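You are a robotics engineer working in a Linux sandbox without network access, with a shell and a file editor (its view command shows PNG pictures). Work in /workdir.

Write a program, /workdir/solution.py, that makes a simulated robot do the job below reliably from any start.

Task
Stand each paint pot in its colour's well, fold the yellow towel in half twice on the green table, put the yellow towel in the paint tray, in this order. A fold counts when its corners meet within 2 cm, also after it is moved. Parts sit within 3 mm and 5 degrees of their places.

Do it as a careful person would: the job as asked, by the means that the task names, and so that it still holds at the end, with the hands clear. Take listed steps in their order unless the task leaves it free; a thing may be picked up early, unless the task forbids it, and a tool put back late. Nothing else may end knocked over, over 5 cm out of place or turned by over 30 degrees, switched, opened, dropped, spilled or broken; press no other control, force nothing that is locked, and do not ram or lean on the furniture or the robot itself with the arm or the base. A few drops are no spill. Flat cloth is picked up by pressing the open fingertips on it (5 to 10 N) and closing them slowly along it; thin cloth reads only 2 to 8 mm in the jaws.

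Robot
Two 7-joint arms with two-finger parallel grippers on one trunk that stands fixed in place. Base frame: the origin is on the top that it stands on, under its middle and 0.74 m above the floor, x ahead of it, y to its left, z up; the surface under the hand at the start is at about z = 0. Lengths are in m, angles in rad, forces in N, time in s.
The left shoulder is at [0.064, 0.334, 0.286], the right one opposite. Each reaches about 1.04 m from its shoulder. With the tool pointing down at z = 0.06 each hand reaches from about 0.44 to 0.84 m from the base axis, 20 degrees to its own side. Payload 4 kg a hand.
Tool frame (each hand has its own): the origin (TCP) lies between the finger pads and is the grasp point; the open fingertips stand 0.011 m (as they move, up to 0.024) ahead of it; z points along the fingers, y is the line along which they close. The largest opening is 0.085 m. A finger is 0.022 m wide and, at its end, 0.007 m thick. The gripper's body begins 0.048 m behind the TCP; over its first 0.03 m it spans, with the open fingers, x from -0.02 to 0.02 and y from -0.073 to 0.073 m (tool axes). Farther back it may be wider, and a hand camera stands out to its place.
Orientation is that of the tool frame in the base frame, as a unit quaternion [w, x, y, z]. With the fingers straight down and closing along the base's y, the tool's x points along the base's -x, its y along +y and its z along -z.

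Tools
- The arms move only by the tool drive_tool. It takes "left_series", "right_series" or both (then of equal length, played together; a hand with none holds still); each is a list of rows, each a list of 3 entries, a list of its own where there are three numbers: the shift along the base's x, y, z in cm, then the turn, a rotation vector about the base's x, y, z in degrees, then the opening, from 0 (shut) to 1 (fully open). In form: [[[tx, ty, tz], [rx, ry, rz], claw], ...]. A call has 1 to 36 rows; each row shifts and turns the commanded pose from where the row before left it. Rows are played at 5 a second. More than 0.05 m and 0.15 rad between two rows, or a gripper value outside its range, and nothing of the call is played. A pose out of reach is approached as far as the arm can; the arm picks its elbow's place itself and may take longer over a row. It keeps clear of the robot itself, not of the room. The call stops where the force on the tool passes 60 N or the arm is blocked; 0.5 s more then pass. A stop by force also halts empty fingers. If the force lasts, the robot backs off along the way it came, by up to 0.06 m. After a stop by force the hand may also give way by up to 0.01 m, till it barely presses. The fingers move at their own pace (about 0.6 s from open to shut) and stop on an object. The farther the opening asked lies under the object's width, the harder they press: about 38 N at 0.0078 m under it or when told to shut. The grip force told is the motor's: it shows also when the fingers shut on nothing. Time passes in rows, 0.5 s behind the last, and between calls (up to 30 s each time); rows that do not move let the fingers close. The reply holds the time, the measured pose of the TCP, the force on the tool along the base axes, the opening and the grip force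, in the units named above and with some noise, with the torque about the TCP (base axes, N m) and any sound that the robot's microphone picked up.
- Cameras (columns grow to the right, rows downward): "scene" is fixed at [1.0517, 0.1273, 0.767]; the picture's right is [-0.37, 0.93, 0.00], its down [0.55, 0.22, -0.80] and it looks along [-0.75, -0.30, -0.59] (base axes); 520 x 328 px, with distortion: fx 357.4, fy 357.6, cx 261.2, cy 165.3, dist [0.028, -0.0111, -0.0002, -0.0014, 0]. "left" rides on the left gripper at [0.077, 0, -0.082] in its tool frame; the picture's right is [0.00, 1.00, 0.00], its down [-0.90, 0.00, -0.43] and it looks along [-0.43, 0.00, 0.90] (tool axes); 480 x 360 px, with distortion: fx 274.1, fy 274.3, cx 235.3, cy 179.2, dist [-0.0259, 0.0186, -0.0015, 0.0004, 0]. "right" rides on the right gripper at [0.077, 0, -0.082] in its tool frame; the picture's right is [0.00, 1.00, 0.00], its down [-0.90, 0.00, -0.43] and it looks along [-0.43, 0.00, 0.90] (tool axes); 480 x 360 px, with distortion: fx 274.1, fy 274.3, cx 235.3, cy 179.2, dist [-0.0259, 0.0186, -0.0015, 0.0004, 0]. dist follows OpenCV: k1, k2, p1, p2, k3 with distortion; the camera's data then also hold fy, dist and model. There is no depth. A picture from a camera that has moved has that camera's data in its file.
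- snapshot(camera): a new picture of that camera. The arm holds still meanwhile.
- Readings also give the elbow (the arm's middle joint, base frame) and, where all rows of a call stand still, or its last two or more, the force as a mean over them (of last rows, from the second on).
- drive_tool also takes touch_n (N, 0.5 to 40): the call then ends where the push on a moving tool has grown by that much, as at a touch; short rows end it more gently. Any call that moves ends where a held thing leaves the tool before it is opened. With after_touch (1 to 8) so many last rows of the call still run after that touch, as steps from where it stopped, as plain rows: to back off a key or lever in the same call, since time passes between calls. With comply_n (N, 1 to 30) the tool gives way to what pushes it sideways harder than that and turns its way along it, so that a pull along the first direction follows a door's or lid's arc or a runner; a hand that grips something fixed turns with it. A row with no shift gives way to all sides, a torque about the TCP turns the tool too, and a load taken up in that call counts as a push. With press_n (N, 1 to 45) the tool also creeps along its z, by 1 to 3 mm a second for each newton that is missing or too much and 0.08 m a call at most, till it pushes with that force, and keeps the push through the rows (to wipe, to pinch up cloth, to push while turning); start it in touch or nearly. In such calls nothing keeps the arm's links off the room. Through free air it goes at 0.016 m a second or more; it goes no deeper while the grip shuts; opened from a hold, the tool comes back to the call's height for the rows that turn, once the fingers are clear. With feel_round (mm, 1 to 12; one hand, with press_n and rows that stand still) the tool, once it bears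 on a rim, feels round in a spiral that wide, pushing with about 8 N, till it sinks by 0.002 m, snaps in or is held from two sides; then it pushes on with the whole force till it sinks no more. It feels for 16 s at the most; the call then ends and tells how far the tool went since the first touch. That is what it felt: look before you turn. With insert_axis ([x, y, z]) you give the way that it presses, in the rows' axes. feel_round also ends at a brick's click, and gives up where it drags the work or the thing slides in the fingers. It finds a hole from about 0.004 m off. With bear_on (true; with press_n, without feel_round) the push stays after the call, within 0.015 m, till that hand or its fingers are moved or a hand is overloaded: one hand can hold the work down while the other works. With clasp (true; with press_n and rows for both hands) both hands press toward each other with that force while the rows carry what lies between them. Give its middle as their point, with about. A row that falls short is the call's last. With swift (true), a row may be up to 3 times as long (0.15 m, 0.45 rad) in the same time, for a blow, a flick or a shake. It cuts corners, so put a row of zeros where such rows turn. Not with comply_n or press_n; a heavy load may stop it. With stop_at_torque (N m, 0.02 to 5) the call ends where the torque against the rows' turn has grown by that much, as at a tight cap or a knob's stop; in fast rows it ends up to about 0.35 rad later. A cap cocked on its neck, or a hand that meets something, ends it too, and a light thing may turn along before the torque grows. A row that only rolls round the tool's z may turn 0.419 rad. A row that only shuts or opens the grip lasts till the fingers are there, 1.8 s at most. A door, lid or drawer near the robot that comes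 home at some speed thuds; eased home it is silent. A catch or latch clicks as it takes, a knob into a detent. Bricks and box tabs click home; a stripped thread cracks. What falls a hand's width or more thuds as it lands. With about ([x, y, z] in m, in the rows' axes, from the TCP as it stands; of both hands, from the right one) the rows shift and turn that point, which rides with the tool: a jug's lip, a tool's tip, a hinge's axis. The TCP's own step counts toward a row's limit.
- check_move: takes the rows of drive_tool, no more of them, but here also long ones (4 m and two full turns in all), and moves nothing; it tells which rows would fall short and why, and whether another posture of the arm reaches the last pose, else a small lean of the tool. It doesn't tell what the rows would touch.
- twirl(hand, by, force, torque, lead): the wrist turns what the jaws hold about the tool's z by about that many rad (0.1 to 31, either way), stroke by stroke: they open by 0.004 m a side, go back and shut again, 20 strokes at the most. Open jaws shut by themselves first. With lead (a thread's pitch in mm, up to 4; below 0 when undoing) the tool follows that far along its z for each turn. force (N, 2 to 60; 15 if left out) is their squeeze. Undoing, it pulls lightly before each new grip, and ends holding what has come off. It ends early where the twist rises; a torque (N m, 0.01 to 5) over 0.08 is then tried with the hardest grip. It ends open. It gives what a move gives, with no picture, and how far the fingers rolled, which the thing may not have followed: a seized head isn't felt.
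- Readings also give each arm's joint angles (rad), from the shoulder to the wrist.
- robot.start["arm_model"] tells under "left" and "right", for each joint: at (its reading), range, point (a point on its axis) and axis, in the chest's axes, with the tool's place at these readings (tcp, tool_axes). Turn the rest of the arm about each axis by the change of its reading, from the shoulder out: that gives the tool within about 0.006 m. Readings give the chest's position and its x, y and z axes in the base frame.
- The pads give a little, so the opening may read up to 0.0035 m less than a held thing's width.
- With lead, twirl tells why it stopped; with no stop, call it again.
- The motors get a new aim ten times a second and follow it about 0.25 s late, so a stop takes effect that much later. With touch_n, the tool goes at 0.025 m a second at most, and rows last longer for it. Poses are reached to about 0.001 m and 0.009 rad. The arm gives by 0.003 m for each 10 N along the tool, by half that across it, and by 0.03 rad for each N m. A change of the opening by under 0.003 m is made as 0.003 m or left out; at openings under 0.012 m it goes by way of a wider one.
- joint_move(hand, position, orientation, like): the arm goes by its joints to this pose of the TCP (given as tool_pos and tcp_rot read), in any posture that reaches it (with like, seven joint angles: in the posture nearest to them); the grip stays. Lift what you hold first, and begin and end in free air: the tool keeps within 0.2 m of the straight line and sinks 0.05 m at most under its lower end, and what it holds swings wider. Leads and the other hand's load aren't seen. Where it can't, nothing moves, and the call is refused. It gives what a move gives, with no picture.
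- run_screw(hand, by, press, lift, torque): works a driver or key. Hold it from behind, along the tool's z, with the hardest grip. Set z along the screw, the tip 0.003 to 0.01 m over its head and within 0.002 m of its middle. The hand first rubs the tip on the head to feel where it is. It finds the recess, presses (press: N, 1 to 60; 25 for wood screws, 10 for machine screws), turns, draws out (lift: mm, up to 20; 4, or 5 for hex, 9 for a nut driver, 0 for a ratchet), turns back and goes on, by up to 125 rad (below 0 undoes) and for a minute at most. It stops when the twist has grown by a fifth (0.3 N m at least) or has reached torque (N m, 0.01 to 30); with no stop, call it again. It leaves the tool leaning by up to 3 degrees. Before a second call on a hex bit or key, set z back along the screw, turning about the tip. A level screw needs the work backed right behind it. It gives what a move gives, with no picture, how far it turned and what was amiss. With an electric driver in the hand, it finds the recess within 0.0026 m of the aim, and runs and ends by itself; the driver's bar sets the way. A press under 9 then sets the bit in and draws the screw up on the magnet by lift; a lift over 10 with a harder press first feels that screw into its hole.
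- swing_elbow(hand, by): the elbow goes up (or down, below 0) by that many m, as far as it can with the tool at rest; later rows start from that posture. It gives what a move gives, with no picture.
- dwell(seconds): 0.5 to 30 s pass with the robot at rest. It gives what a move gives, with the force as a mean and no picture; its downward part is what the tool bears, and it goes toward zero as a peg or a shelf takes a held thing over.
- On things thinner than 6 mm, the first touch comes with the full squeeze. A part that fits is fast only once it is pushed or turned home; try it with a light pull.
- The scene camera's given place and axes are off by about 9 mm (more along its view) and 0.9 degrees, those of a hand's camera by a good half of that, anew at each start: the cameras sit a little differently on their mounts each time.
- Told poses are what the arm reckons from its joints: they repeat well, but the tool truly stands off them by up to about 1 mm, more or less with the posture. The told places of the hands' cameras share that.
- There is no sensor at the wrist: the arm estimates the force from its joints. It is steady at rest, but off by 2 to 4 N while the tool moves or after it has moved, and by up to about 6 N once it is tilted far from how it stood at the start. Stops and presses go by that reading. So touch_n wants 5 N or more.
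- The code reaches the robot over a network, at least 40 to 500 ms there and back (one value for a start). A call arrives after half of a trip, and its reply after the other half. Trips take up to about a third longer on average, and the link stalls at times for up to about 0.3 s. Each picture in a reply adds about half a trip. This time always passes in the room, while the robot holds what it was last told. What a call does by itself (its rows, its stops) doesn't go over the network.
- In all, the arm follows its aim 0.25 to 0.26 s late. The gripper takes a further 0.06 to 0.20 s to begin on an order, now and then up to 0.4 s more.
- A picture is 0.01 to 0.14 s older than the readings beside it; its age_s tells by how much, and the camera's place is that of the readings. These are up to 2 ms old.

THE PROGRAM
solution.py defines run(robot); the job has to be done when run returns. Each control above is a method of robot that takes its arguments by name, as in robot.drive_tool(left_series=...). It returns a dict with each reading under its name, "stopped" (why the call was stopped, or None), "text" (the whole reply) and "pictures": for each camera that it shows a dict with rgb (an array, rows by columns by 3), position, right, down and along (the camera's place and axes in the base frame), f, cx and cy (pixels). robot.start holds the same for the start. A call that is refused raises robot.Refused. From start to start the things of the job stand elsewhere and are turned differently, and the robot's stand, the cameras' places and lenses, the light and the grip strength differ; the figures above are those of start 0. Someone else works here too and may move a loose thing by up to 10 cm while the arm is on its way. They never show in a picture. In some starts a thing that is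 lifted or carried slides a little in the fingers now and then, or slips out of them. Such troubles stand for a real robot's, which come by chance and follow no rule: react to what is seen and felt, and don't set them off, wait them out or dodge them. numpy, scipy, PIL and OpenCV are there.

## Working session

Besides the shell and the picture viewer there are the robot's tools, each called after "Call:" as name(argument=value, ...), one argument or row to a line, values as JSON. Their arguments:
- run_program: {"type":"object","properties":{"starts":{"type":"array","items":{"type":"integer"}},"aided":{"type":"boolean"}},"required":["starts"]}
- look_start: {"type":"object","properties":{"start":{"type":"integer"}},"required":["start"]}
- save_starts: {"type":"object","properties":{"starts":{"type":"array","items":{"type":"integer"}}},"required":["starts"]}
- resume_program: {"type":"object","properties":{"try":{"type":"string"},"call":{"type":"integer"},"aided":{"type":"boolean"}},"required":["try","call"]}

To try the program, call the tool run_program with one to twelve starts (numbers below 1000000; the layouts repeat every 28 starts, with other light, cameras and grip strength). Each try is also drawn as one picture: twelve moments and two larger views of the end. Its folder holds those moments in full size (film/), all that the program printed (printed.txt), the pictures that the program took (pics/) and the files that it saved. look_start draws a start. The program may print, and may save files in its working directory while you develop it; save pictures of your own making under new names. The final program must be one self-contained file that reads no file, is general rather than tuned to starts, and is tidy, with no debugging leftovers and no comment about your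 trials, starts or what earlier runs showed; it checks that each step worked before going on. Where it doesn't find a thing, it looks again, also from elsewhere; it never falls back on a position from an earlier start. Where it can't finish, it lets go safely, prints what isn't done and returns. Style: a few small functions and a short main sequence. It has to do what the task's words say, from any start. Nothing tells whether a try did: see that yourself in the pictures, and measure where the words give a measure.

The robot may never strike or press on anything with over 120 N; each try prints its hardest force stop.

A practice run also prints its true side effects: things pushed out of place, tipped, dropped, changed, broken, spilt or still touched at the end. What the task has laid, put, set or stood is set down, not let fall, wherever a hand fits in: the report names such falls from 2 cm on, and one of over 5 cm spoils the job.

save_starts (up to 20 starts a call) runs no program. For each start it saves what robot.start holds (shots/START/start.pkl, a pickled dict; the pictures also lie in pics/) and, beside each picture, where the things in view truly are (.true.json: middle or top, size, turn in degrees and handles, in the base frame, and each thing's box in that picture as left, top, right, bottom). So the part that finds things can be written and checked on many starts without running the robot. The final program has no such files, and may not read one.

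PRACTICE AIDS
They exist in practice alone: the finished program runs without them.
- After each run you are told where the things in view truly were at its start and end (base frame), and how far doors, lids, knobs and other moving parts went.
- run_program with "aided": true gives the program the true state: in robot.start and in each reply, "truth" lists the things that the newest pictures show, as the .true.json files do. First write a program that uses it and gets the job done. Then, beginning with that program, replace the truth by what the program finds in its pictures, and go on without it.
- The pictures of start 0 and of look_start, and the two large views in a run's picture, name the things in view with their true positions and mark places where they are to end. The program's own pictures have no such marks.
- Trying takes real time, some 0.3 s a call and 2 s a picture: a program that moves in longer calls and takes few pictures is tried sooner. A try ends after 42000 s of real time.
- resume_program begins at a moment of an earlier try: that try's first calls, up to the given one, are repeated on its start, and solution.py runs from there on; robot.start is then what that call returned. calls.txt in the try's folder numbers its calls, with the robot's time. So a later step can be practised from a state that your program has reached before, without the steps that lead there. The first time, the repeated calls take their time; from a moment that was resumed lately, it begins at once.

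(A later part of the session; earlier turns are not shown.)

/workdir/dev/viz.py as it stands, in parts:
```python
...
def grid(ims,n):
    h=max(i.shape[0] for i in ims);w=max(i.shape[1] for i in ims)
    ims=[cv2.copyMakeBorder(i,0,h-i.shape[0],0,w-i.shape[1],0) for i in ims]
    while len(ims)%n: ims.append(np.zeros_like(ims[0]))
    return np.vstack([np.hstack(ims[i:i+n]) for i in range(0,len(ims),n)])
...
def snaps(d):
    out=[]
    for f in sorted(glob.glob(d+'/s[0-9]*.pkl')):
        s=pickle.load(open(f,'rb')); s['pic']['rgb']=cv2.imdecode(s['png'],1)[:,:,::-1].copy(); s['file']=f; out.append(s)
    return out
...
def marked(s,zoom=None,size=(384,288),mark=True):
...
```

Call:
run_program(
  starts=[15,43,71,99,127,155,183,211,239,267,295,323],
  aided=true,
)

```text
start 15: the program ran to its end; ended at 222 s after 96 calls; force stops 0; side effects: none; picture: runs/008_start15/film.png
truly, at the start (base frame, m): yellow paint pot middle [0.317, -0.434, 0.024], turned 69.0 degrees; orange paint pot middle [0.144, -0.506, 0.024], turned 111.0 degrees; red paint pot middle [0.34, -0.521, 0.024], turned 62.0 degrees; pink paint pot middle [0.033, -0.429, 0.024], turned -97.0 degrees; purple paint pot middle [0.299, -0.651, 0.024], turned 166.0 degrees; blue paint pot middle [0.36, -0.582, 0.024], turned -98.0 degrees; teal paint pot middle [0.072, -0.574, 0.024], turned -1.0 degrees; green paint pot middle [0.194, -0.614, 0.024], turned 19.0 degrees; black paint pot middle [0.112, -0.651, 0.024], turned 96.0 degrees; yellow towel middle [0.251, -0.197, 0.02], its own corners [[0.212, -0.323, 0.001], [0.312, -0.217, 0.001], [0.255, -0.065, 0.001], [0.129, -0.248, 0.001]], 29% lying open; green table top [0.151, -0.2, 0.0], turned -90.0 degrees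; paint tray top [0.286, 0.135, 0.005], turned 90.0 degrees; paint tray middle [0.286, 0.11, 0.013], turned 90.0 degrees; folded orange shirt middle [0.279, -1.07, 0.031], turned 91.0 degrees; folded orange shirt middle [0.276, -1.074, 0.01], turned 89.0 degrees
truly, at the end (base frame, m): yellow paint pot middle [0.446, 0.011, 0.029], turned 69.0 degrees; orange paint pot middle [0.143, -0.561, 0.024], turned 110.0 degrees; red paint pot middle [0.37, 0.01, 0.029], turned 63.0 degrees; pink paint pot middle [0.033, -0.429, 0.024], turned -97.0 degrees; purple paint pot middle [0.299, -0.651, 0.024], turned 166.0 degrees; blue paint pot middle [0.257, 0.007, 0.029], turned -100.0 degrees; teal paint pot middle [0.072, -0.574, 0.024], turned -1.0 degrees; green paint pot middle [0.194, -0.614, 0.024], turned 19.0 degrees; black paint pot middle [0.112, -0.651, 0.024], turned 96.0 degrees; yellow towel middle [0.359, -0.316, 0.009], its own corners [[0.301, -0.407, 0.001], [0.247, -0.204, 0.001], [0.431, -0.111, 0.007], [0.424, -0.46, 0.001]], 54% lying open; green table top [0.151, -0.2, 0.0], turned -90.0 degrees; paint tray top [0.292, 0.134, 0.005], turned 91.0 degrees

start 43: the program ran to its end; ended at 209 s after 97 calls; force stops 0; side effects: none; picture: runs/008_start43/film.png
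truly, at the start (base frame, m): yellow paint pot middle [0.317, -0.434, 0.024], turned 69.0 degrees; orange paint pot middle [0.144, -0.506, 0.024], turned 111.0 degrees; red paint pot middle [0.34, -0.521, 0.024], turned 62.0 degrees; pink paint pot middle [0.033, -0.429, 0.024], turned -97.0 degrees; purple paint pot middle [0.299, -0.651, 0.024], turned 166.0 degrees; blue paint pot middle [0.36, -0.582, 0.024], turned -98.0 degrees; teal paint pot middle [0.072, -0.574, 0.024], turned -1.0 degrees; green paint pot middle [0.194, -0.614, 0.024], turned 19.0 degrees; black paint pot middle [0.112, -0.651, 0.024], turned 96.0 degrees; yellow towel middle [0.251, -0.197, 0.02], its own corners [[0.212, -0.323, 0.001], [0.312, -0.217, 0.001], [0.255, -0.065, 0.001], [0.129, -0.248, 0.001]], 29% lying open; green table top [0.151, -0.2, 0.0], turned -90.0 degrees; paint tray top [0.286, 0.135, 0.005], turned 90.0 degrees; paint tray middle [0.286, 0.11, 0.013], turned 90.0 degrees
truly, at the end (base frame, m): yellow paint pot middle [0.437, 0.012, 0.029], turned 65.0 degrees; orange paint pot middle [0.399, 0.013, 0.029], turned 120.0 degrees; red paint pot middle [0.292, -0.56, 0.024], turned 62.0 degrees; pink paint pot middle [0.033, -0.429, 0.024], turned -97.0 degrees; purple paint pot middle [0.299, -0.651, 0.024], turned 166.0 degrees; blue paint pot middle [0.246, 0.013, 0.029], turned -97.0 degrees; teal paint pot middle [0.072, -0.574, 0.024], turned -1.0 degrees; green paint pot middle [0.194, -0.614, 0.024], turned 19.0 degrees; black paint pot middle [0.112, -0.651, 0.024], turned 96.0 degrees; yellow towel middle [0.427, -0.323, 0.015], its own corners [[0.441, -0.5, 0.001], [0.474, -0.274, 0.001], [0.337, -0.178, 0.001], [0.35, -0.371, 0.001]], 27%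 lying open; green table top [0.151, -0.2, 0.0], turned -90.0 degrees; paint tray top [0.285, 0.139, 0.005], turned 90.0 degrees

start 71: the program ran to its end; ended at 224 s after 97 calls; force stops 0; side effects: none; picture: runs/008_start71/film.png
truly, at the start (base frame, m): yellow paint pot middle [0.317, -0.434, 0.024], turned 69.0 degrees; orange paint pot middle [0.144, -0.506, 0.024], turned 111.0 degrees; red paint pot middle [0.34, -0.521, 0.024], turned 62.0 degrees; pink paint pot middle [0.033, -0.429, 0.024], turned -97.0 degrees; purple paint pot middle [0.299, -0.651, 0.024], turned 166.0 degrees; blue paint pot middle [0.36, -0.582, 0.024], turned -98.0 degrees; teal paint pot middle [0.072, -0.574, 0.024], turned -1.0 degrees; green paint pot middle [0.194, -0.614, 0.024], turned 19.0 degrees; black paint pot middle [0.112, -0.651, 0.024], turned 96.0 degrees; yellow towel middle [0.251, -0.197, 0.02], its own corners [[0.212, -0.323, 0.001], [0.312, -0.217, 0.001], [0.255, -0.065, 0.001], [0.129, -0.248, 0.001]], 29% lying open; green table top [0.151, -0.2, 0.0], turned -90.0 degrees; paint tray top [0.286, 0.135, 0.005], turned 90.0 degrees; paint tray middle [0.286, 0.11, 0.013], turned 90.0 degrees
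truly, at the end (base frame, m): yellow paint pot middle [0.438, 0.011, 0.029], turned 69.0 degrees; orange paint pot middle [0.4, 0.01, 0.029], turned 120.0 degrees; red paint pot middle [0.363, 0.01, 0.029], turned 63.0 degrees; pink paint pot middle [0.033, -0.429, 0.024], turned -97.0 degrees; purple paint pot middle [0.299, -0.651, 0.024], turned 166.0 degrees; blue paint pot middle [0.248, 0.009, 0.029], turned -98.0 degrees; teal paint pot middle [0.072, -0.574, 0.024], turned -1.0 degrees; green paint pot middle [0.194, -0.614, 0.024], turned 19.0 degrees; black paint pot middle [0.112, -0.651, 0.024], turned 96.0 degrees; yellow towel middle [0.387, -0.25, 0.004], its own corners [[0.518, -0.445, -0.01], [0.487, -0.069, 0.001], [0.259, -0.093, 0.001], [0.284, -0.433, 0.001]], 82% lying open; green table top [0.151, -0.2, 0.0], turned -90.0 degrees; paint tray top [0.286, 0.135, 0.005], turned 90.0 degrees

start 99: the program ran to its end; ended at 208 s after 96 calls; force stops 0; side effects: none; picture: runs/008_start99/film.png
truly, at the start (base frame, m): yellow paint pot middle [0.317, -0.434, 0.024], turned 69.0 degrees; orange paint pot middle [0.144, -0.506, 0.024], turned 111.0 degrees; red paint pot middle [0.34, -0.521, 0.024], turned 62.0 degrees; pink paint pot middle [0.033, -0.429, 0.024], turned -97.0 degrees; purple paint pot middle [0.299, -0.651, 0.024], turned 166.0 degrees; blue paint pot middle [0.36, -0.582, 0.024], turned -98.0 degrees; teal paint pot middle [0.072, -0.574, 0.024], turned -1.0 degrees; green paint pot middle [0.194, -0.614, 0.024], turned 19.0 degrees; black paint pot middle [0.112, -0.651, 0.024], turned 96.0 degrees; yellow towel middle [0.251, -0.197, 0.02], its own corners [[0.212, -0.323, 0.001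], [0.312, -0.217, 0.001], [0.255, -0.065, 0.001], [0.129, -0.248, 0.001]], 29% lying open; green table top [0.151, -0.2, 0.0], turned -90.0 degrees; paint tray top [0.286, 0.135, 0.005], turned 90.0 degrees; paint tray middle [0.286, 0.11, 0.013], turned 90.0 degrees
truly, at the end (base frame, m): yellow paint pot middle [0.435, 0.013, 0.029], turned 69.0 degrees; orange paint pot middle [0.097, -0.464, 0.024], turned 109.0 degrees; red paint pot middle [0.36, 0.012, 0.029], turned 63.0 degrees; pink paint pot middle [0.033, -0.429, 0.024], turned -97.0 degrees; purple paint pot middle [0.299, -0.651, 0.024], turned 166.0 degrees; blue paint pot middle [0.245, 0.012, 0.029], turned -98.0 degrees; teal paint pot middle [0.072, -0.574, 0.024], turned -1.0 degrees; green paint pot middle [0.194, -0.614, 0.024], turned 19.0 degrees; black paint pot middle [0.112, -0.651, 0.024], turned 96.0 degrees; yellow towel middle [0.378, -0.339, 0.01], its own corners [[0.335, -0.489, 0.008], [0.269, -0.218, 0.001], [0.505, -0.186, 0.003], [0.465, -0.489, 0.02]], 52% lying open; green table top [0.151, -0.2, 0.0], turned -90.0 degrees; paint tray top [0.283, 0.138, 0.005], turned 90.0 degrees

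start 127: the program ran to its end; ended at 211 s after 98 calls; force stops 0; side effects: none; picture: runs/008_start127/film.png
truly, at the start (base frame, m): yellow paint pot middle [0.317, -0.434, 0.024], turned 69.0 degrees; orange paint pot middle [0.144, -0.506, 0.024], turned 111.0 degrees; red paint pot middle [0.34, -0.521, 0.024], turned 62.0 degrees; pink paint pot middle [0.033, -0.429, 0.024], turned -97.0 degrees; purple paint pot middle [0.299, -0.651, 0.024], turned 166.0 degrees; blue paint pot middle [0.36, -0.582, 0.024], turned -98.0 degrees; teal paint pot middle [0.072, -0.574, 0.024], turned -1.0 degrees; green paint pot middle [0.194, -0.614, 0.024], turned 19.0 degrees; black paint pot middle [0.112, -0.651, 0.024], turned 96.0 degrees; yellow towel middle [0.251, -0.197, 0.02], its own corners [[0.212, -0.323, 0.001], [0.312, -0.217, 0.001], [0.255, -0.065, 0.001], [0.129, -0.248, 0.001]], 29% lying open; green table top [0.151, -0.2, 0.0], turned -90.0 degrees; paint tray top [0.286, 0.135, 0.005], turned 90.0 degrees; paint tray middle [0.286, 0.11, 0.013], turned 90.0 degrees; folded orange shirt middle [0.279, -1.07, 0.031], turned 91.0 degrees; folded orange shirt middle [0.276, -1.074, 0.01], turned 89.0 degrees
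truly, at the end (base frame, m): yellow paint pot middle [0.438, 0.009, 0.029], turned 68.0 degrees; orange paint pot middle [0.4, 0.008, 0.029], turned 121.0 degrees; red paint pot middle [0.362, 0.009, 0.029], turned 62.0 degrees; pink paint pot middle [0.033, -0.429, 0.024], turned -97.0 degrees; purple paint pot middle [0.299, -0.651, 0.024], turned 166.0 degrees; blue paint pot middle [0.247, 0.009, 0.029], turned -98.0 degrees; teal paint pot middle [0.072, -0.574, 0.024], turned -1.0 degrees; green paint pot middle [0.194, -0.614, 0.024], turned 19.0 degrees; black paint pot middle [0.112, -0.651, 0.024], turned 96.0 degrees; yellow towel middle [0.422, -0.312, 0.013], its own corners [[0.479, -0.444, 0.001], [0.451, -0.18, 0.001], [0.288, -0.174, 0.001], [0.472, -0.413, 0.017]], 34% lying open; green table top [0.151, -0.2, 0.0], turned -90.0 degrees; paint tray top [0.287, 0.135, 0.005], turned 90.0 degrees

start 155: the program ran to its end; ended at 266 s after 99 calls; force stops 0; side effects: none; picture: runs/008_start155/film.png
truly, at the start (base frame, m): yellow paint pot middle [0.317, -0.434, 0.024], turned 69.0 degrees; orange paint pot middle [0.144, -0.506, 0.024], turned 111.0 degrees; red paint pot middle [0.341, -0.521, 0.024], turned 62.0 degrees; pink paint pot middle [0.033, -0.429, 0.024], turned -97.0 degrees; purple paint pot middle [0.299, -0.651, 0.024], turned 166.0 degrees; blue paint pot middle [0.36, -0.582, 0.024], turned -98.0 degrees; teal paint pot middle [0.072, -0.574, 0.024], turned -1.0 degrees; green paint pot middle [0.194, -0.613, 0.024], turned 19.0 degrees; black paint pot middle [0.112, -0.651, 0.024], turned 96.0 degrees; yellow towel middle [0.251, -0.197, 0.02], its own corners [[0.213, -0.323, 0.001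], [0.312, -0.217, 0.001], [0.255, -0.065, 0.001], [0.13, -0.248, 0.001]], 29% lying open; paint tray top [0.286, 0.135, 0.005], turned 90.0 degrees; paint tray middle [0.286, 0.11, 0.013], turned 90.0 degrees
truly, at the end (base frame, m): yellow paint pot middle [0.443, 0.01, 0.029], turned 67.0 degrees; orange paint pot middle [0.397, 0.01, 0.042], turned 114.0 degrees; red paint pot middle [0.358, 0.014, 0.042], turned 42.0 degrees; pink paint pot middle [0.033, -0.429, 0.024], turned -97.0 degrees; purple paint pot middle [0.299, -0.651, 0.024], turned 166.0 degrees; blue paint pot middle [0.259, 0.001, 0.04], turned -113.0 degrees; teal paint pot middle [0.072, -0.574, 0.024], turned -1.0 degrees; green paint pot middle [0.194, -0.613, 0.024], turned 19.0 degrees; black paint pot middle [0.112, -0.651, 0.024], turned 96.0 degrees; yellow towel middle [0.379, -0.249, 0.005], its own corners [[0.514, -0.435, 0.0], [0.473, -0.055, 0.001], [0.293, -0.07, 0.001], [0.3, -0.428, 0.001]], 77% lying open; green table top [0.151, -0.2, 0.0], turned -90.0 degrees; paint tray top [0.289, 0.134, 0.005], turned 91.0 degrees

start 183: the program ran to its end; ended at 235 s after 98 calls; force stops 0; side effects: none; picture: runs/008_start183/film.png
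truly, at the start (base frame, m): yellow paint pot middle [0.317, -0.434, 0.024], turned 69.0 degrees; orange paint pot middle [0.144, -0.506, 0.024], turned 111.0 degrees; red paint pot middle [0.34, -0.521, 0.024], turned 62.0 degrees; pink paint pot middle [0.033, -0.429, 0.024], turned -97.0 degrees; purple paint pot middle [0.299, -0.651, 0.024], turned 166.0 degrees; blue paint pot middle [0.36, -0.582, 0.024], turned -98.0 degrees; teal paint pot middle [0.072, -0.574, 0.024], turned -1.0 degrees; green paint pot middle [0.194, -0.614, 0.024], turned 19.0 degrees; black paint pot middle [0.112, -0.651, 0.024], turned 96.0 degrees; yellow towel middle [0.251, -0.197, 0.02], its own corners [[0.212, -0.323, 0.001], [0.312, -0.217, 0.001], [0.255, -0.065, 0.001], [0.129, -0.248, 0.001]], 29% lying open; green table top [0.151, -0.2, 0.0], turned -90.0 degrees; paint tray top [0.286, 0.135, 0.005], turned 90.0 degrees; paint tray middle [0.286, 0.11, 0.013], turned 90.0 degrees; folded orange shirt middle [0.279, -1.07, 0.031], turned 91.0 degrees; folded orange shirt middle [0.276, -1.074, 0.01], turned 89.0 degrees
truly, at the end (base frame, m): yellow paint pot middle [0.434, 0.007, 0.029], turned 66.0 degrees; orange paint pot middle [0.396, 0.008, 0.029], turned 121.0 degrees; red paint pot middle [0.424, -0.52, 0.024], turned 62.0 degrees; pink paint pot middle [0.033, -0.429, 0.024], turned -97.0 degrees; purple paint pot middle [0.299, -0.651, 0.024], turned 166.0 degrees; blue paint pot middle [0.244, 0.009, 0.029], turned -98.0 degrees; teal paint pot middle [0.072, -0.574, 0.024], turned -1.0 degrees; green paint pot middle [0.194, -0.614, 0.024], turned 19.0 degrees; black paint pot middle [0.112, -0.651, 0.024], turned 96.0 degrees; yellow towel middle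 [0.327, -0.156, 0.012], its own corners [[0.188, -0.241, 0.002], [0.304, -0.226, 0.001], [0.457, -0.068, 0.001], [0.204, -0.11, 0.001]], 33% lying open; green table top [0.151, -0.2, 0.0], turned -90.0 degrees; paint tray top [0.283, 0.134, 0.005], turned 90.0 degrees

start 211: the program ran to its end; ended at 235 s after 99 calls; force stops 0; side effects: none; picture: runs/008_start211/film.png
truly, at the start (base frame, m): yellow paint pot middle [0.317, -0.434, 0.024], turned 69.0 degrees; orange paint pot middle [0.144, -0.506, 0.024], turned 111.0 degrees; red paint pot middle [0.34, -0.521, 0.024], turned 62.0 degrees; pink paint pot middle [0.033, -0.429, 0.024], turned -97.0 degrees; purple paint pot middle [0.299, -0.651, 0.024], turned 166.0 degrees; blue paint pot middle [0.36, -0.582, 0.024], turned -98.0 degrees; teal paint pot middle [0.072, -0.574, 0.024], turned -1.0 degrees; green paint pot middle [0.194, -0.614, 0.024], turned 19.0 degrees; black paint pot middle [0.112, -0.651, 0.024], turned 96.0 degrees; yellow towel middle [0.251, -0.197, 0.02], its own corners [[0.212, -0.323, 0.001], [0.312, -0.217, 0.001], [0.255, -0.065, 0.001], [0.129, -0.248, 0.001]], 29% lying open; green table top [0.151, -0.2, 0.0], turned -90.0 degrees; paint tray top [0.286, 0.135, 0.005], turned 90.0 degrees; folded orange shirt middle [0.279, -1.07, 0.031], turned 91.0 degrees; folded orange shirt middle [0.276, -1.074, 0.01], turned 89.0 degrees; paint tray middle [0.286, 0.11, 0.013], turned 90.0 degrees
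truly, at the end (base frame, m): yellow paint pot middle [0.433, 0.008, 0.029], turned 69.0 degrees; orange paint pot middle [0.396, 0.007, 0.029], turned 121.0 degrees; red paint pot middle [0.357, 0.006, 0.029], turned 64.0 degrees; pink paint pot middle [0.033, -0.429, 0.024], turned -97.0 degrees; purple paint pot middle [0.299, -0.651, 0.024], turned 166.0 degrees; blue paint pot middle [0.243, 0.006, 0.029], turned -98.0 degrees; teal paint pot middle [0.072, -0.574, 0.024], turned -1.0 degrees; green paint pot middle [0.194, -0.614, 0.024], turned 19.0 degrees; black paint pot middle [0.112, -0.651, 0.024], turned 96.0 degrees; yellow towel middle [0.401, -0.328, 0.011], its own corners [[0.416, -0.457, 0.001], [0.449, -0.191, 0.001], [0.343, -0.149, 0.001], [0.367, -0.403, 0.009]], 42% lying open; green table top [0.151, -0.2, 0.0], turned -90.0 degrees; paint tray top [0.28, 0.132, 0.005], turned 90.0 degrees

start 239: the program ran to its end; ended at 240 s after 98 calls; force stops 0; side effects: none; picture: runs/008_start239/film.png
truly, at the start (base frame, m): yellow paint pot middle [0.317, -0.434, 0.024], turned 69.0 degrees; orange paint pot middle [0.144, -0.506, 0.024], turned 111.0 degrees; red paint pot middle [0.341, -0.521, 0.024], turned 62.0 degrees; pink paint pot middle [0.033, -0.429, 0.024], turned -97.0 degrees; purple paint pot middle [0.299, -0.651, 0.024], turned 166.0 degrees; blue paint pot middle [0.36, -0.582, 0.024], turned -98.0 degrees; teal paint pot middle [0.072, -0.574, 0.024], turned -1.0 degrees; green paint pot middle [0.194, -0.613, 0.024], turned 19.0 degrees; black paint pot middle [0.112, -0.651, 0.024], turned 96.0 degrees; yellow towel middle [0.251, -0.197, 0.02], its own corners [[0.213, -0.323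, 0.001], [0.312, -0.217, 0.001], [0.255, -0.065, 0.001], [0.13, -0.248, 0.001]], 29% lying open; paint tray top [0.286, 0.135, 0.005], turned 90.0 degrees; paint tray middle [0.286, 0.11, 0.013], turned 90.0 degrees
truly, at the end (base frame, m): yellow paint pot middle [0.426, 0.014, 0.029], turned 66.0 degrees; orange paint pot middle [0.388, 0.013, 0.029], turned 117.0 degrees; red paint pot middle [0.35, 0.013, 0.029], turned 62.0 degrees; pink paint pot middle [0.033, -0.429, 0.024], turned -97.0 degrees; purple paint pot middle [0.299, -0.651, 0.024], turned 166.0 degrees; blue paint pot middle [0.25, 0.014, 0.05], turned -99.0 degrees; teal paint pot middle [0.072, -0.574, 0.024], turned -1.0 degrees; green paint pot middle [0.194, -0.613, 0.024], turned 19.0 degrees; black paint pot middle [0.112, -0.651, 0.024], turned 96.0 degrees; yellow towel middle [0.386, -0.239, 0.004], its own corners [[0.512, -0.398, -0.018], [0.482, -0.046, 0.001], [0.255, -0.099, 0.001], [0.283, -0.416, 0.001]], 74% lying open; green table top [0.151, -0.2, 0.0], turned -90.0 degrees; paint tray top [0.273, 0.139, 0.005], turned 90.0 degrees

start 267: the program crashed; ended at 144 s after 58 calls; force stops 0; side effects: tea towel is still touched; picture: runs/008_start267/film.png
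truly, at the start (base frame, m): yellow paint pot middle [0.317, -0.434, 0.024], turned 69.0 degrees; orange paint pot middle [0.144, -0.506, 0.024], turned 111.0 degrees; red paint pot middle [0.34, -0.521, 0.024], turned 62.0 degrees; pink paint pot middle [0.033, -0.429, 0.024], turned -97.0 degrees; purple paint pot middle [0.299, -0.651, 0.024], turned 166.0 degrees; blue paint pot middle [0.36, -0.582, 0.024], turned -98.0 degrees; teal paint pot middle [0.072, -0.574, 0.024], turned -1.0 degrees; green paint pot middle [0.194, -0.614, 0.024], turned 19.0 degrees; black paint pot middle [0.112, -0.651, 0.024], turned 96.0 degrees; yellow towel middle [0.251, -0.197, 0.02], its own corners [[0.212, -0.323, 0.001], [0.312, -0.217, 0.001], [0.255, -0.065, 0.001], [0.129, -0.248, 0.001]], 29% lying open; green table top [0.151, -0.2, 0.0], turned -90.0 degrees; paint tray top [0.286, 0.135, 0.005], turned 90.0 degrees; paint tray middle [0.286, 0.11, 0.013], turned 90.0 degrees; folded orange shirt middle [0.279, -1.07, 0.031], turned 91.0 degrees; folded orange shirt middle [0.276, -1.074, 0.01], turned 89.0 degrees
truly, at the end (base frame, m): yellow paint pot middle [0.435, 0.007, 0.029], turned 68.0 degrees; orange paint pot middle [0.397, 0.007, 0.029], turned 121.0 degrees; pink paint pot middle [0.033, -0.429, 0.024], turned -97.0 degrees; purple paint pot middle [0.299, -0.651, 0.024], turned 166.0 degrees; blue paint pot middle [0.245, 0.008, 0.029], turned -98.0 degrees; teal paint pot middle [0.072, -0.574, 0.024], turned -1.0 degrees; green paint pot middle [0.194, -0.614, 0.024], turned 19.0 degrees; black paint pot middle [0.112, -0.651, 0.024], turned 96.0 degrees; yellow towel middle [0.328, -0.173, 0.063], its own corners [[0.208, -0.277, 0.002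], [0.347, -0.221, 0.001], [0.375, -0.061, 0.129], [0.285, -0.091, 0.095]], 21% lying open; green table top [0.151, -0.2, 0.0], turned -90.0 degrees; paint tray middle [0.284, 0.109, 0.013], turned 90.0 degrees
Traceback (most recent call last):
  File "solution.py", line 463, in run
    spread(robot,arms,y_mid,yaws,style)
    ~~~~~~^^^^^^^^^^^^^^^^^^^^^^^^^^^^^
  File "solution.py", line 420, in spread
    log('lay',both(arms,{h:[pose_at([x,ys[h]],z,yaws[h]) for x,z in way] for h in HANDS}))
              ~~~~^^^^^^^^^^^^^^^^^^^^^^^^^^^^^^^^^^^^^^^^^^^^^^^^^^^^^^^^^^^^^^^^^^^^^^^
  File "solution.py", line 409, in both
    return arms.play(paths,**kw)
           ~~~~~~~~~^^^^^^^^^^^^
  File "solution.py", line 265, in play
    reply = self.robot.drive_tool(**{h + "_series": s[row:row + 36] for h, s in series.items()}, **options)
  File "solution.py", line 326, in call
    rep=getattr(s._r,name)(**kw); s.n+=1
Refused: row 1 steps farther than a row can; nothing moved

start 295: the program crashed; ended at 142 s after 58 calls; force stops 0; side effects: tea towel is still touched; picture: runs/008_start295/film.png
truly, at the start (base frame, m): yellow paint pot middle [0.317, -0.434, 0.024], turned 69.0 degrees; orange paint pot middle [0.144, -0.506, 0.024], turned 111.0 degrees; red paint pot middle [0.34, -0.521, 0.024], turned 62.0 degrees; pink paint pot middle [0.033, -0.429, 0.024], turned -97.0 degrees; purple paint pot middle [0.299, -0.651, 0.024], turned 166.0 degrees; blue paint pot middle [0.36, -0.582, 0.024], turned -98.0 degrees; teal paint pot middle [0.072, -0.574, 0.024], turned -1.0 degrees; green paint pot middle [0.194, -0.614, 0.024], turned 19.0 degrees; black paint pot middle [0.112, -0.651, 0.024], turned 96.0 degrees; yellow towel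 middle [0.251, -0.197, 0.02], its own corners [[0.212, -0.323, 0.001], [0.312, -0.217, 0.001], [0.255, -0.065, 0.001], [0.129, -0.248, 0.001]], 29% lying open; paint tray top [0.286, 0.135, 0.005], turned 90.0 degrees; paint tray middle [0.286, 0.11, 0.013], turned 90.0 degrees; folded orange shirt middle [0.279, -1.07, 0.031], turned 91.0 degrees; folded orange shirt middle [0.276, -1.074, 0.01], turned 89.0 degrees
truly, at the end (base frame, m): yellow paint pot middle [0.293, -0.496, 0.024], turned 64.0 degrees; orange paint pot middle [0.398, 0.01, 0.029], turned 122.0 degrees; red paint pot middle [0.361, 0.009, 0.029], turned 64.0 degrees; pink paint pot middle [0.033, -0.429, 0.024], turned -97.0 degrees; purple paint pot middle [0.299, -0.651, 0.024], turned 166.0 degrees; teal paint pot middle [0.072, -0.574, 0.024], turned -1.0 degrees; green paint pot middle [0.194, -0.614, 0.024], turned 19.0 degrees; black paint pot middle [0.112, -0.651, 0.024], turned 96.0 degrees; yellow towel middle [0.344, -0.172, 0.074], its own corners [[0.221, -0.262, 0.002], [0.376, -0.22, 0.001], [0.375, -0.068, 0.138], [0.284, -0.097, 0.106]], 21% lying open; green table top [0.151, -0.2, 0.0], turned -90.0 degrees; paint tray top [0.281, 0.133, 0.005], turned 91.0 degrees; paint tray middle [0.282, 0.108, 0.013], turned 91.0 degrees
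Traceback (most recent call last):
  File "solution.py", line 463, in run
    spread(robot,arms,y_mid,yaws,style)
    ~~~~~~^^^^^^^^^^^^^^^^^^^^^^^^^^^^^
  File "solution.py", line 420, in spread
    log('lay',both(arms,{h:[pose_at([x,ys[h]],z,yaws[h]) for x,z in way] for h in HANDS}))
              ~~~~^^^^^^^^^^^^^^^^^^^^^^^^^^^^^^^^^^^^^^^^^^^^^^^^^^^^^^^^^^^^^^^^^^^^^^^
  File "solution.py", line 409, in both
    return arms.play(paths,**kw)
           ~~~~~~~~~^^^^^^^^^^^^
  File "solution.py", line 265, in play
    reply = self.robot.drive_tool(**{h + "_series": s[row:row + 36] for h, s in series.items()}, **options)
  File "solution.py", line 326, in call
    rep=getattr(s._r,name)(**kw); s.n+=1
Refused: row 1 steps farther than a row can; nothing moved

start 323: the program crashed; ended at 169 s after 57 calls; force stops 0; side effects: tea towel is still touched; picture: runs/008_start323/film.png
truly, at the start (base frame, m): yellow paint pot middle [0.317, -0.434, 0.024], turned 69.0 degrees; orange paint pot middle [0.144, -0.506, 0.024], turned 111.0 degrees; red paint pot middle [0.34, -0.521, 0.024], turned 62.0 degrees; pink paint pot middle [0.033, -0.429, 0.024], turned -97.0 degrees; purple paint pot middle [0.299, -0.651, 0.024], turned 166.0 degrees; blue paint pot middle [0.36, -0.582, 0.024], turned -98.0 degrees; teal paint pot middle [0.072, -0.574, 0.024], turned -1.0 degrees; green paint pot middle [0.194, -0.614, 0.024], turned 19.0 degrees; black paint pot middle [0.112, -0.651, 0.024], turned 96.0 degrees; yellow towel middle [0.251, -0.197, 0.02], its own corners [[0.212, -0.323, 0.001], [0.312, -0.217, 0.001], [0.255, -0.065, 0.001], [0.129, -0.248, 0.001]], 29% lying open; green table top [0.151, -0.2, 0.0], turned -90.0 degrees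; paint tray top [0.286, 0.135, 0.005], turned 90.0 degrees; paint tray middle [0.286, 0.11, 0.013], turned 90.0 degrees
truly, at the end (base frame, m): yellow paint pot middle [0.439, 0.011, 0.029], turned 68.0 degrees; orange paint pot middle [0.458, -0.292, 0.017], turned 107.0 degrees; red paint pot middle [0.363, 0.013, 0.029], turned 62.0 degrees; pink paint pot middle [0.033, -0.429, 0.024], turned -97.0 degrees; purple paint pot middle [0.299, -0.651, 0.024], turned 166.0 degrees; blue paint pot middle [0.249, 0.013, 0.029], turned -100.0 degrees; teal paint pot middle [0.072, -0.574, 0.024], turned -1.0 degrees; green paint pot middle [0.194, -0.614, 0.024], turned 19.0 degrees; black paint pot middle [0.112, -0.651, 0.024], turned 96.0 degrees; yellow towel middle [0.326, -0.161, 0.065], its own corners [[0.172, -0.207, 0.001], [0.348, -0.222, 0.001], [0.424, -0.063, 0.089], [0.29, -0.088, 0.113]], 23% lying open; green table top [0.151, -0.2, 0.0], turned -90.0 degrees; paint tray top [0.288, 0.139, 0.005], turned 89.0 degrees; paint tray middle [0.288, 0.114, 0.013], turned 89.0 degrees
Traceback (most recent call last):
  File "solution.py", line 463, in run
    spread(robot,arms,y_mid,yaws,style)
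    ~~~~~~^^^^^^^^^^^^^^^^^^^^^^^^^^^^^
  File "solution.py", line 420, in spread
    log('lay',both(arms,{h:[pose_at([x,ys[h]],z,yaws[h]) for x,z in way] for h in HANDS}))
              ~~~~^^^^^^^^^^^^^^^^^^^^^^^^^^^^^^^^^^^^^^^^^^^^^^^^^^^^^^^^^^^^^^^^^^^^^^^
  File "solution.py", line 409, in both
    return arms.play(paths,**kw)
           ~~~~~~~~~^^^^^^^^^^^^
  File "solution.py", line 265, in play
    reply = self.robot.drive_tool(**{h + "_series": s[row:row + 36] for h, s in series.items()}, **options)
  File "solution.py", line 326, in call
    rep=getattr(s._r,name)(**kw); s.n+=1
Refused: row 1 steps farther than a row can; nothing moved
```

```bash
cd /workdir; grep -h "^PLACED" runs/008_*/log.txt | sed -e 's/paint pot//; s/array//' | cut -c1-150 | sort -k4,5 | awk '{$1="";print}' | cut -c1-135; echo; for d in runs/008_*; do echo $d $(grep -o "t=[0-9.]* r=[0-9]*" $d/log.txt | tail -1) $(grep -E "^GAP|^width" $d/log.txt | cut -c1-30| tr '\n' ';') $(grep -E "^TOWEL laid (fwd|back|edge)" $d/log.txt | grep -oE "laid [a-z]+|open [0-9.]+"); done; grep -h "^SURVEY" runs/008_*/log.txt | sort | cut -c1-90
```

```text
 blue off [ 0. -0.002] z 0.0757 0.0549 (([-0.0044, -0.101 ]), 0.029, 0) feel 1, 0.2857]
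 blue off [ 0. -0.004] z 0.0756 0.0545 (([-0.0054, -0.104 ]), 0.029, 0) feel 1, 0.2859]
 orange off [ 0. -0.002] z 0.0519 0.0519 (([ 0.0593, -0.402 ]), 0.017, 89) touch
 orange off [ 0. -0.004] z 0.0528 0.0528 (([-0.2557, -0.671 ]), 0.024, 0) touch
 red off [ 0. -0.002] z 0.0545 0.0545 (([ 0.0009, -0.1 ]), 0.029, 0) touch
 red off [ 0. -0.004] z 0.0756 0.0757 (([-0.0141, -0.091 ]), 0.04, 68) feel of: [3.142, -4.887]
 yellow off [ 0. -0.002] z 0.0547 0.0547 (([ 0.0008, -0.101 ]), 0.029, 0) touch
 yellow off [ 0. -0.004] z 0.05 0.05 (([-0.1432, -0.606 ]), 0.024, 0) touch
 blue off [-0.001 0. ] z 0.0771 0.0572 (([-0.0024, -0.097 ]), 0.029, 0) feel 1, 0.2859]
 orange off [-0.001 0. ] z 0.0756 0.0544 (([-0.0027, -0.102 ]), 0.029, 0) feel 1, 0.2857]
 red off [-0.001 0. ] z 0.0575 0.0575 (([-0.0001, -0.1 ]), 0.029, 0) touch
 yellow off [-0.001 0. ] z 0.0771 0.0557 (([ 0.0008, -0.102 ]), 0.029, 0) feel 1, 0.2858]
 blue off [-0.002 0. ] z 0.0752 0.0544 (([-0.0004, -0.101 ]), 0.029, 0) feel 1, 0.2858]
 orange off [-0.002 0. ] z 0.0759 0.0548 (([-0.0047, -0.101 ]), 0.029, 0) feel 1, 0.2859]
 red off [-0.002 0. ] z 0.0542 0.0542 (([-0.0001, -0.099 ]), 0.029, 0) touch
 yellow off [-0.002 0. ] z 0.0763 0.0559 (([-0.0062, -0.097 ]), 0.029, 0) feel 1, 0.2858]
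 blue off [-0.003 0. ] z 0.0554 0.0554 (([-0.0034, -0.098 ]), 0.029, 0) touch
 orange off [-0.003 0. ] z 0.0752 0.063 (([-0.0107, -0.097 ]), 0.029, 0) feel 1, 0.2859]
 red off [-0.003 0. ] z 0.05 0.05 (([-0.0691, -0.67 ]), 0.024, 0) touch
 yellow off [-0.003 0. ] z 0.0776 0.0565 (([-0.0022, -0.103 ]), 0.029, 0) feel 1, 0.2857]
 blue off [0 0] z 0.0757 0.0548 (([-0.0034, -0.102 ]), 0.029, 0) feel 0, 0.2858]
 orange off [0 0] z 0.0548 0.0548 (([ 0.0013, -0.1 ]), 0.029, 0) touch
 red off [0 0] z 0.0753 0.0543 (([ 0.0009, -0.104 ]), 0.029, 0) feel 1, 0.2859]
 yellow off [0 0] z 0.0557 0.0557 (([ 0.0008, -0.099 ]), 0.029, 0) touch
 blue off [0. 0.002] z 0.0756 0.0547 (([-0.0014, -0.101 ]), 0.029, 0) feel 1, 0.2858]
 orange off [0. 0.002] z 0.0757 0.0547 (([-0.0007, -0.103 ]), 0.029, 0) feel 0, 0.2858]
 red off [0. 0.002] z 0.0757 0.0548 (([ 0.0019, -0.099 ]), 0.029, 0) feel 1, 0.2858]
 yellow off [0. 0.002] z 0.0758 0.055 (([ 0.0018, -0.102 ]), 0.029, 0) feel 1, 0.2859]
 blue off [0. 0.004] z 0.0767 0.0767 (([ 0.0106, -0.109 ]), 0.04, 66) feel z of: [2.967, -5.236]
 orange off [0. 0.004] z 0.0758 0.0547 (([-0.0027, -0.098 ]), 0.029, 0) feel 1, 0.2858]
 red off [0. 0.004] z 0.0757 0.0546 (([-0.0021, -0.097 ]), 0.029, 0) feel 1, 0.2859]
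 yellow off [0. 0.004] z 0.0761 0.055 (([-0.0002, -0.098 ]), 0.029, 0) feel 1, 0.2859]
 blue off [0.001 0. ] z 0.0767 0.0557 (([-0.0014, -0.104 ]), 0.029, 0) feel 1, 0.2858]
 orange off [0.001 0. ] z 0.052 0.052 (([-0.3017, -0.574 ]), 0.024, 0) touch
 red off [0.001 0. ] z 0.0545 0.0545 (([-0.0001, -0.098 ]), 0.029, 0) touch
 yellow off [0.001 0. ] z 0.0768 0.0562 (([ 0.0018, -0.1 ]), 0.029, 0) feel of: [3.142, -4.712]
 blue off [0.002 0. ] z 0.0757 0.0546 (([ 0.0006, -0.097 ]), 0.029, 0) feel 0, 0.2858]
 orange off [0.002 0. ] z 0.0758 0.0549 (([ 0.0043, -0.102 ]), 0.029, 0) feel 1, 0.2858]
 red off [0.002 0. ] z 0.0756 0.0547 (([-0.0001, -0.102 ]), 0.029, 0) feel 0, 0.2858]
 yellow off [0.002 0. ] z 0.0538 0.0538 (([ 0.0018, -0.099 ]), 0.029, 0) touch
 blue off [0.002 0.002] z 0.0765 0.0765 (([ 0.0016, -0.096 ]), 0.05, 0) feel z of: [2.967, -5.236]
 orange off [0.002 0.002] z 0.0549 0.0549 (([ 0.0033, -0.097 ]), 0.029, 0) touch
 red off [0.002 0.002] z 0.05 0.05 (([ 0.0629, -0.63 ]), 0.024, 0) touch
 yellow off [0.002 0.002] z 0.0757 0.0545 (([ 0.0008, -0.101 ]), 0.029, 0) feel 0, 0.2858]
 blue off [0.003 0. ] z 0.0751 0.0544 (([ 0.0086, -0.103 ]), 0.029, 0) feel 1, 0.2858]
 orange off [0.003 0. ] z 0.0715 0.0658 (([ 0.0033, -0.098 ]), 0.042, 31) feel : [2.967, -4.538]
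 red off [0.003 0. ] z 0.0766 0.0558 (([ 0.0019, -0.1 ]), 0.029, 0) feel 1, 0.2858]
 yellow off [0.003 0. ] z 0.0552 0.0552 (([ 0.0028, -0.1 ]), 0.029, 0) touch

runs/008_start127 t=210.9 r=1578 GAP first left 0.55 0.0028;GAP first right 0.55 0.002;width 0.24489999999999998; laid back open 0.24
runs/008_start15 t=221.4 r=1463 GAP first left 0.4 0.0016;GAP first right 0.4 0.0019;width 0.278; laid fwd open 0.55
runs/008_start155 t=265.4 r=1710 GAP first left 0.55 0.0028;GAP first right 0.55 0.0053;width 0.2515; laid edge open 0.86
runs/008_start183 t=234.4 r=1714 GAP first left 0.7 0.004;GAP first right 0.7 0.0025;width 0.03959999999999998; laid fwd open 0.26
runs/008_start211 t=234.5 r=1700 GAP first left 0.7 0.0031;GAP first right 0.7 0.0023;width 0.23789999999999997; laid back open 0.4
runs/008_start239 t=240.2 r=1561 GAP first left 0.7 0.0038;GAP first right 0.7 0.0035;width 0.25739999999999996; laid edge open 0.89
runs/008_start267 t=143.4 r=1004 GAP first left 0.85 0.0108;GAP first right 0.85 0.0036;width -0.0034999999999999892;
runs/008_start295 t=141.8 r=1175 GAP first left 0.85 0.0044;GAP first right 0.85 0.0031;width 9.999999999998899e-05;
runs/008_start323 t=168.1 r=1072 GAP first left 0.85 0.0115;GAP first right 0.85 0.004;width -0.006099999999999994;
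runs/008_start43 t=209.2 r=1513 GAP first left 0.4 0.0027;GAP first right 0.4 0.0021;width 0.27140000000000003; laid back open 0.24
runs/008_start71 t=223.3 r=1542 GAP first left 0.4 0.0019;GAP first right 0.4 0.0056;width 0.2696; laid edge open 0.86
runs/008_start99 t=207.6 r=1432 GAP first left 0.55 0.0024;GAP first right 0.55 0.0024;width 0.23829999999999998; laid fwd open 0.57
SURVEY 0.45 0 10 0.06 0.5 tilt -10.0 gap 0.0036 0.0021 None
SURVEY 0.45 0 10 0.06 0.5 tilt 0.0 gap 0.0021 0.0015 None
SURVEY 0.45 0 7 0.06 1.0 tilt -10.0 gap 0.0019 0.0019 None
SURVEY 0.45 0 7 0.06 1.0 tilt -10.0 gap 0.0021 0.0021 None
SURVEY 0.45 0 7 0.12 1.0 tilt 0.0 gap 0.0022 0.0022 None
SURVEY 0.45 90 10 0.06 0.5 tilt 0.0 gap 0.0048 0.002 None
SURVEY 0.45 90 7 0.06 1.0 tilt -10.0 gap 0.002 0.002 None
SURVEY 0.45 90 7 0.12 1.0 tilt -10.0 gap 0.0016 0.0016 None
SURVEY 0.45 90 7 0.12 1.0 tilt 0.0 gap 0.0022 0.0022 None
SURVEY 0.6 0 10 0.06 0.5 tilt 0.0 gap 0.0068 0.0064 None
SURVEY 0.6 0 7 0.06 1.0 tilt -10.0 gap 0.0026 0.0026 None
SURVEY 0.6 0 7 0.06 1.0 tilt -10.0 gap 0.0027 0.0027 None
SURVEY 0.6 0 7 0.12 1.0 tilt 0.0 gap 0.0024 0.0024 None
SURVEY 0.6 0 7 0.12 1.0 tilt 0.0 gap 0.0026 0.0026 None
SURVEY 0.6 90 10 0.06 0.5 tilt -10.0 gap 0.007 0.0019 None
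SURVEY 0.6 90 10 0.06 0.5 tilt 0.0 gap 0.0035 0.0031 None
SURVEY 0.6 90 7 0.06 1.0 tilt -10.0 gap 0.0 0.0 None
SURVEY 0.6 90 7 0.06 1.0 tilt -10.0 gap 0.0008 0.0008 None
SURVEY 0.6 90 7 0.12 1.0 tilt -10.0 gap 0.0024 0.0024 None
SURVEY 0.75 0 10 0.06 0.5 tilt -10.0 gap 0.0039 0.0039 None
SURVEY 0.75 0 10 0.06 0.5 tilt 0.0 gap 0.0029 0.0029 None
SURVEY 0.75 0 7 0.06 1.0 tilt -10.0 gap 0.0087 0.0065 None
SURVEY 0.75 0 7 0.12 1.0 tilt 0.0 gap 0.0029 0.0029 None
SURVEY 0.75 0 7 0.12 1.0 tilt 0.0 gap 0.0076 0.004 None
SURVEY 0.75 90 10 0.06 0.5 tilt -10.0 gap 0.008 0.0021 None
SURVEY 0.75 90 7 0.06 1.0 tilt -10.0 gap 0.006 0.0024 None
SURVEY 0.75 90 7 0.12 1.0 tilt -10.0 gap 0.0027 0.0027 None
SURVEY 0.75 90 7 0.12 1.0 tilt 0.0 gap 0.0115 0.0115 None
SURVEY 0.9 0 10 0.06 0.5 tilt 0.0 gap 0.0048 0.0048 None
SURVEY 0.9 0 7 0.06 1.0 tilt -17.0 gap 0.0129 0.0126 None
SURVEY 0.9 0 7 0.12 1.0 tilt 0.0 gap 0.0072 0.0036 None
SURVEY 0.9 90 10 0.06 0.5 tilt -10.0 gap 0.0038 0.0019 None
SURVEY 0.9 90 10 0.06 0.5 tilt 0.0 gap 0.0129 0.012 None
SURVEY 0.9 90 7 0.06 1.0 tilt -10.0 gap 0.0019 0.0019 None
SURVEY 0.9 90 7 0.06 1.0 tilt -10.0 gap 0.0023 0.0023 None
SURVEY 0.9 90 7 0.12 1.0 tilt 0.0 gap 0.0048 0.0048 None
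```

```bash
cd /workdir && cat > /tmp/v.py <<'E'
import sys; sys.path.insert(0,'dev')
from viz import *
ims=[]
for st in (15,43,71,99,127,155,183,211,239):
    for s in snaps('runs/008_start%d'%st):
        if s['tag'] in('laid fwd','laid back','laid edge'): ims.append(marked(s,size=(480,360)))
cv2.imwrite('viz/a.png',grid(ims,3))
E
python3 /tmp/v.py
```

```text
(no output)
```

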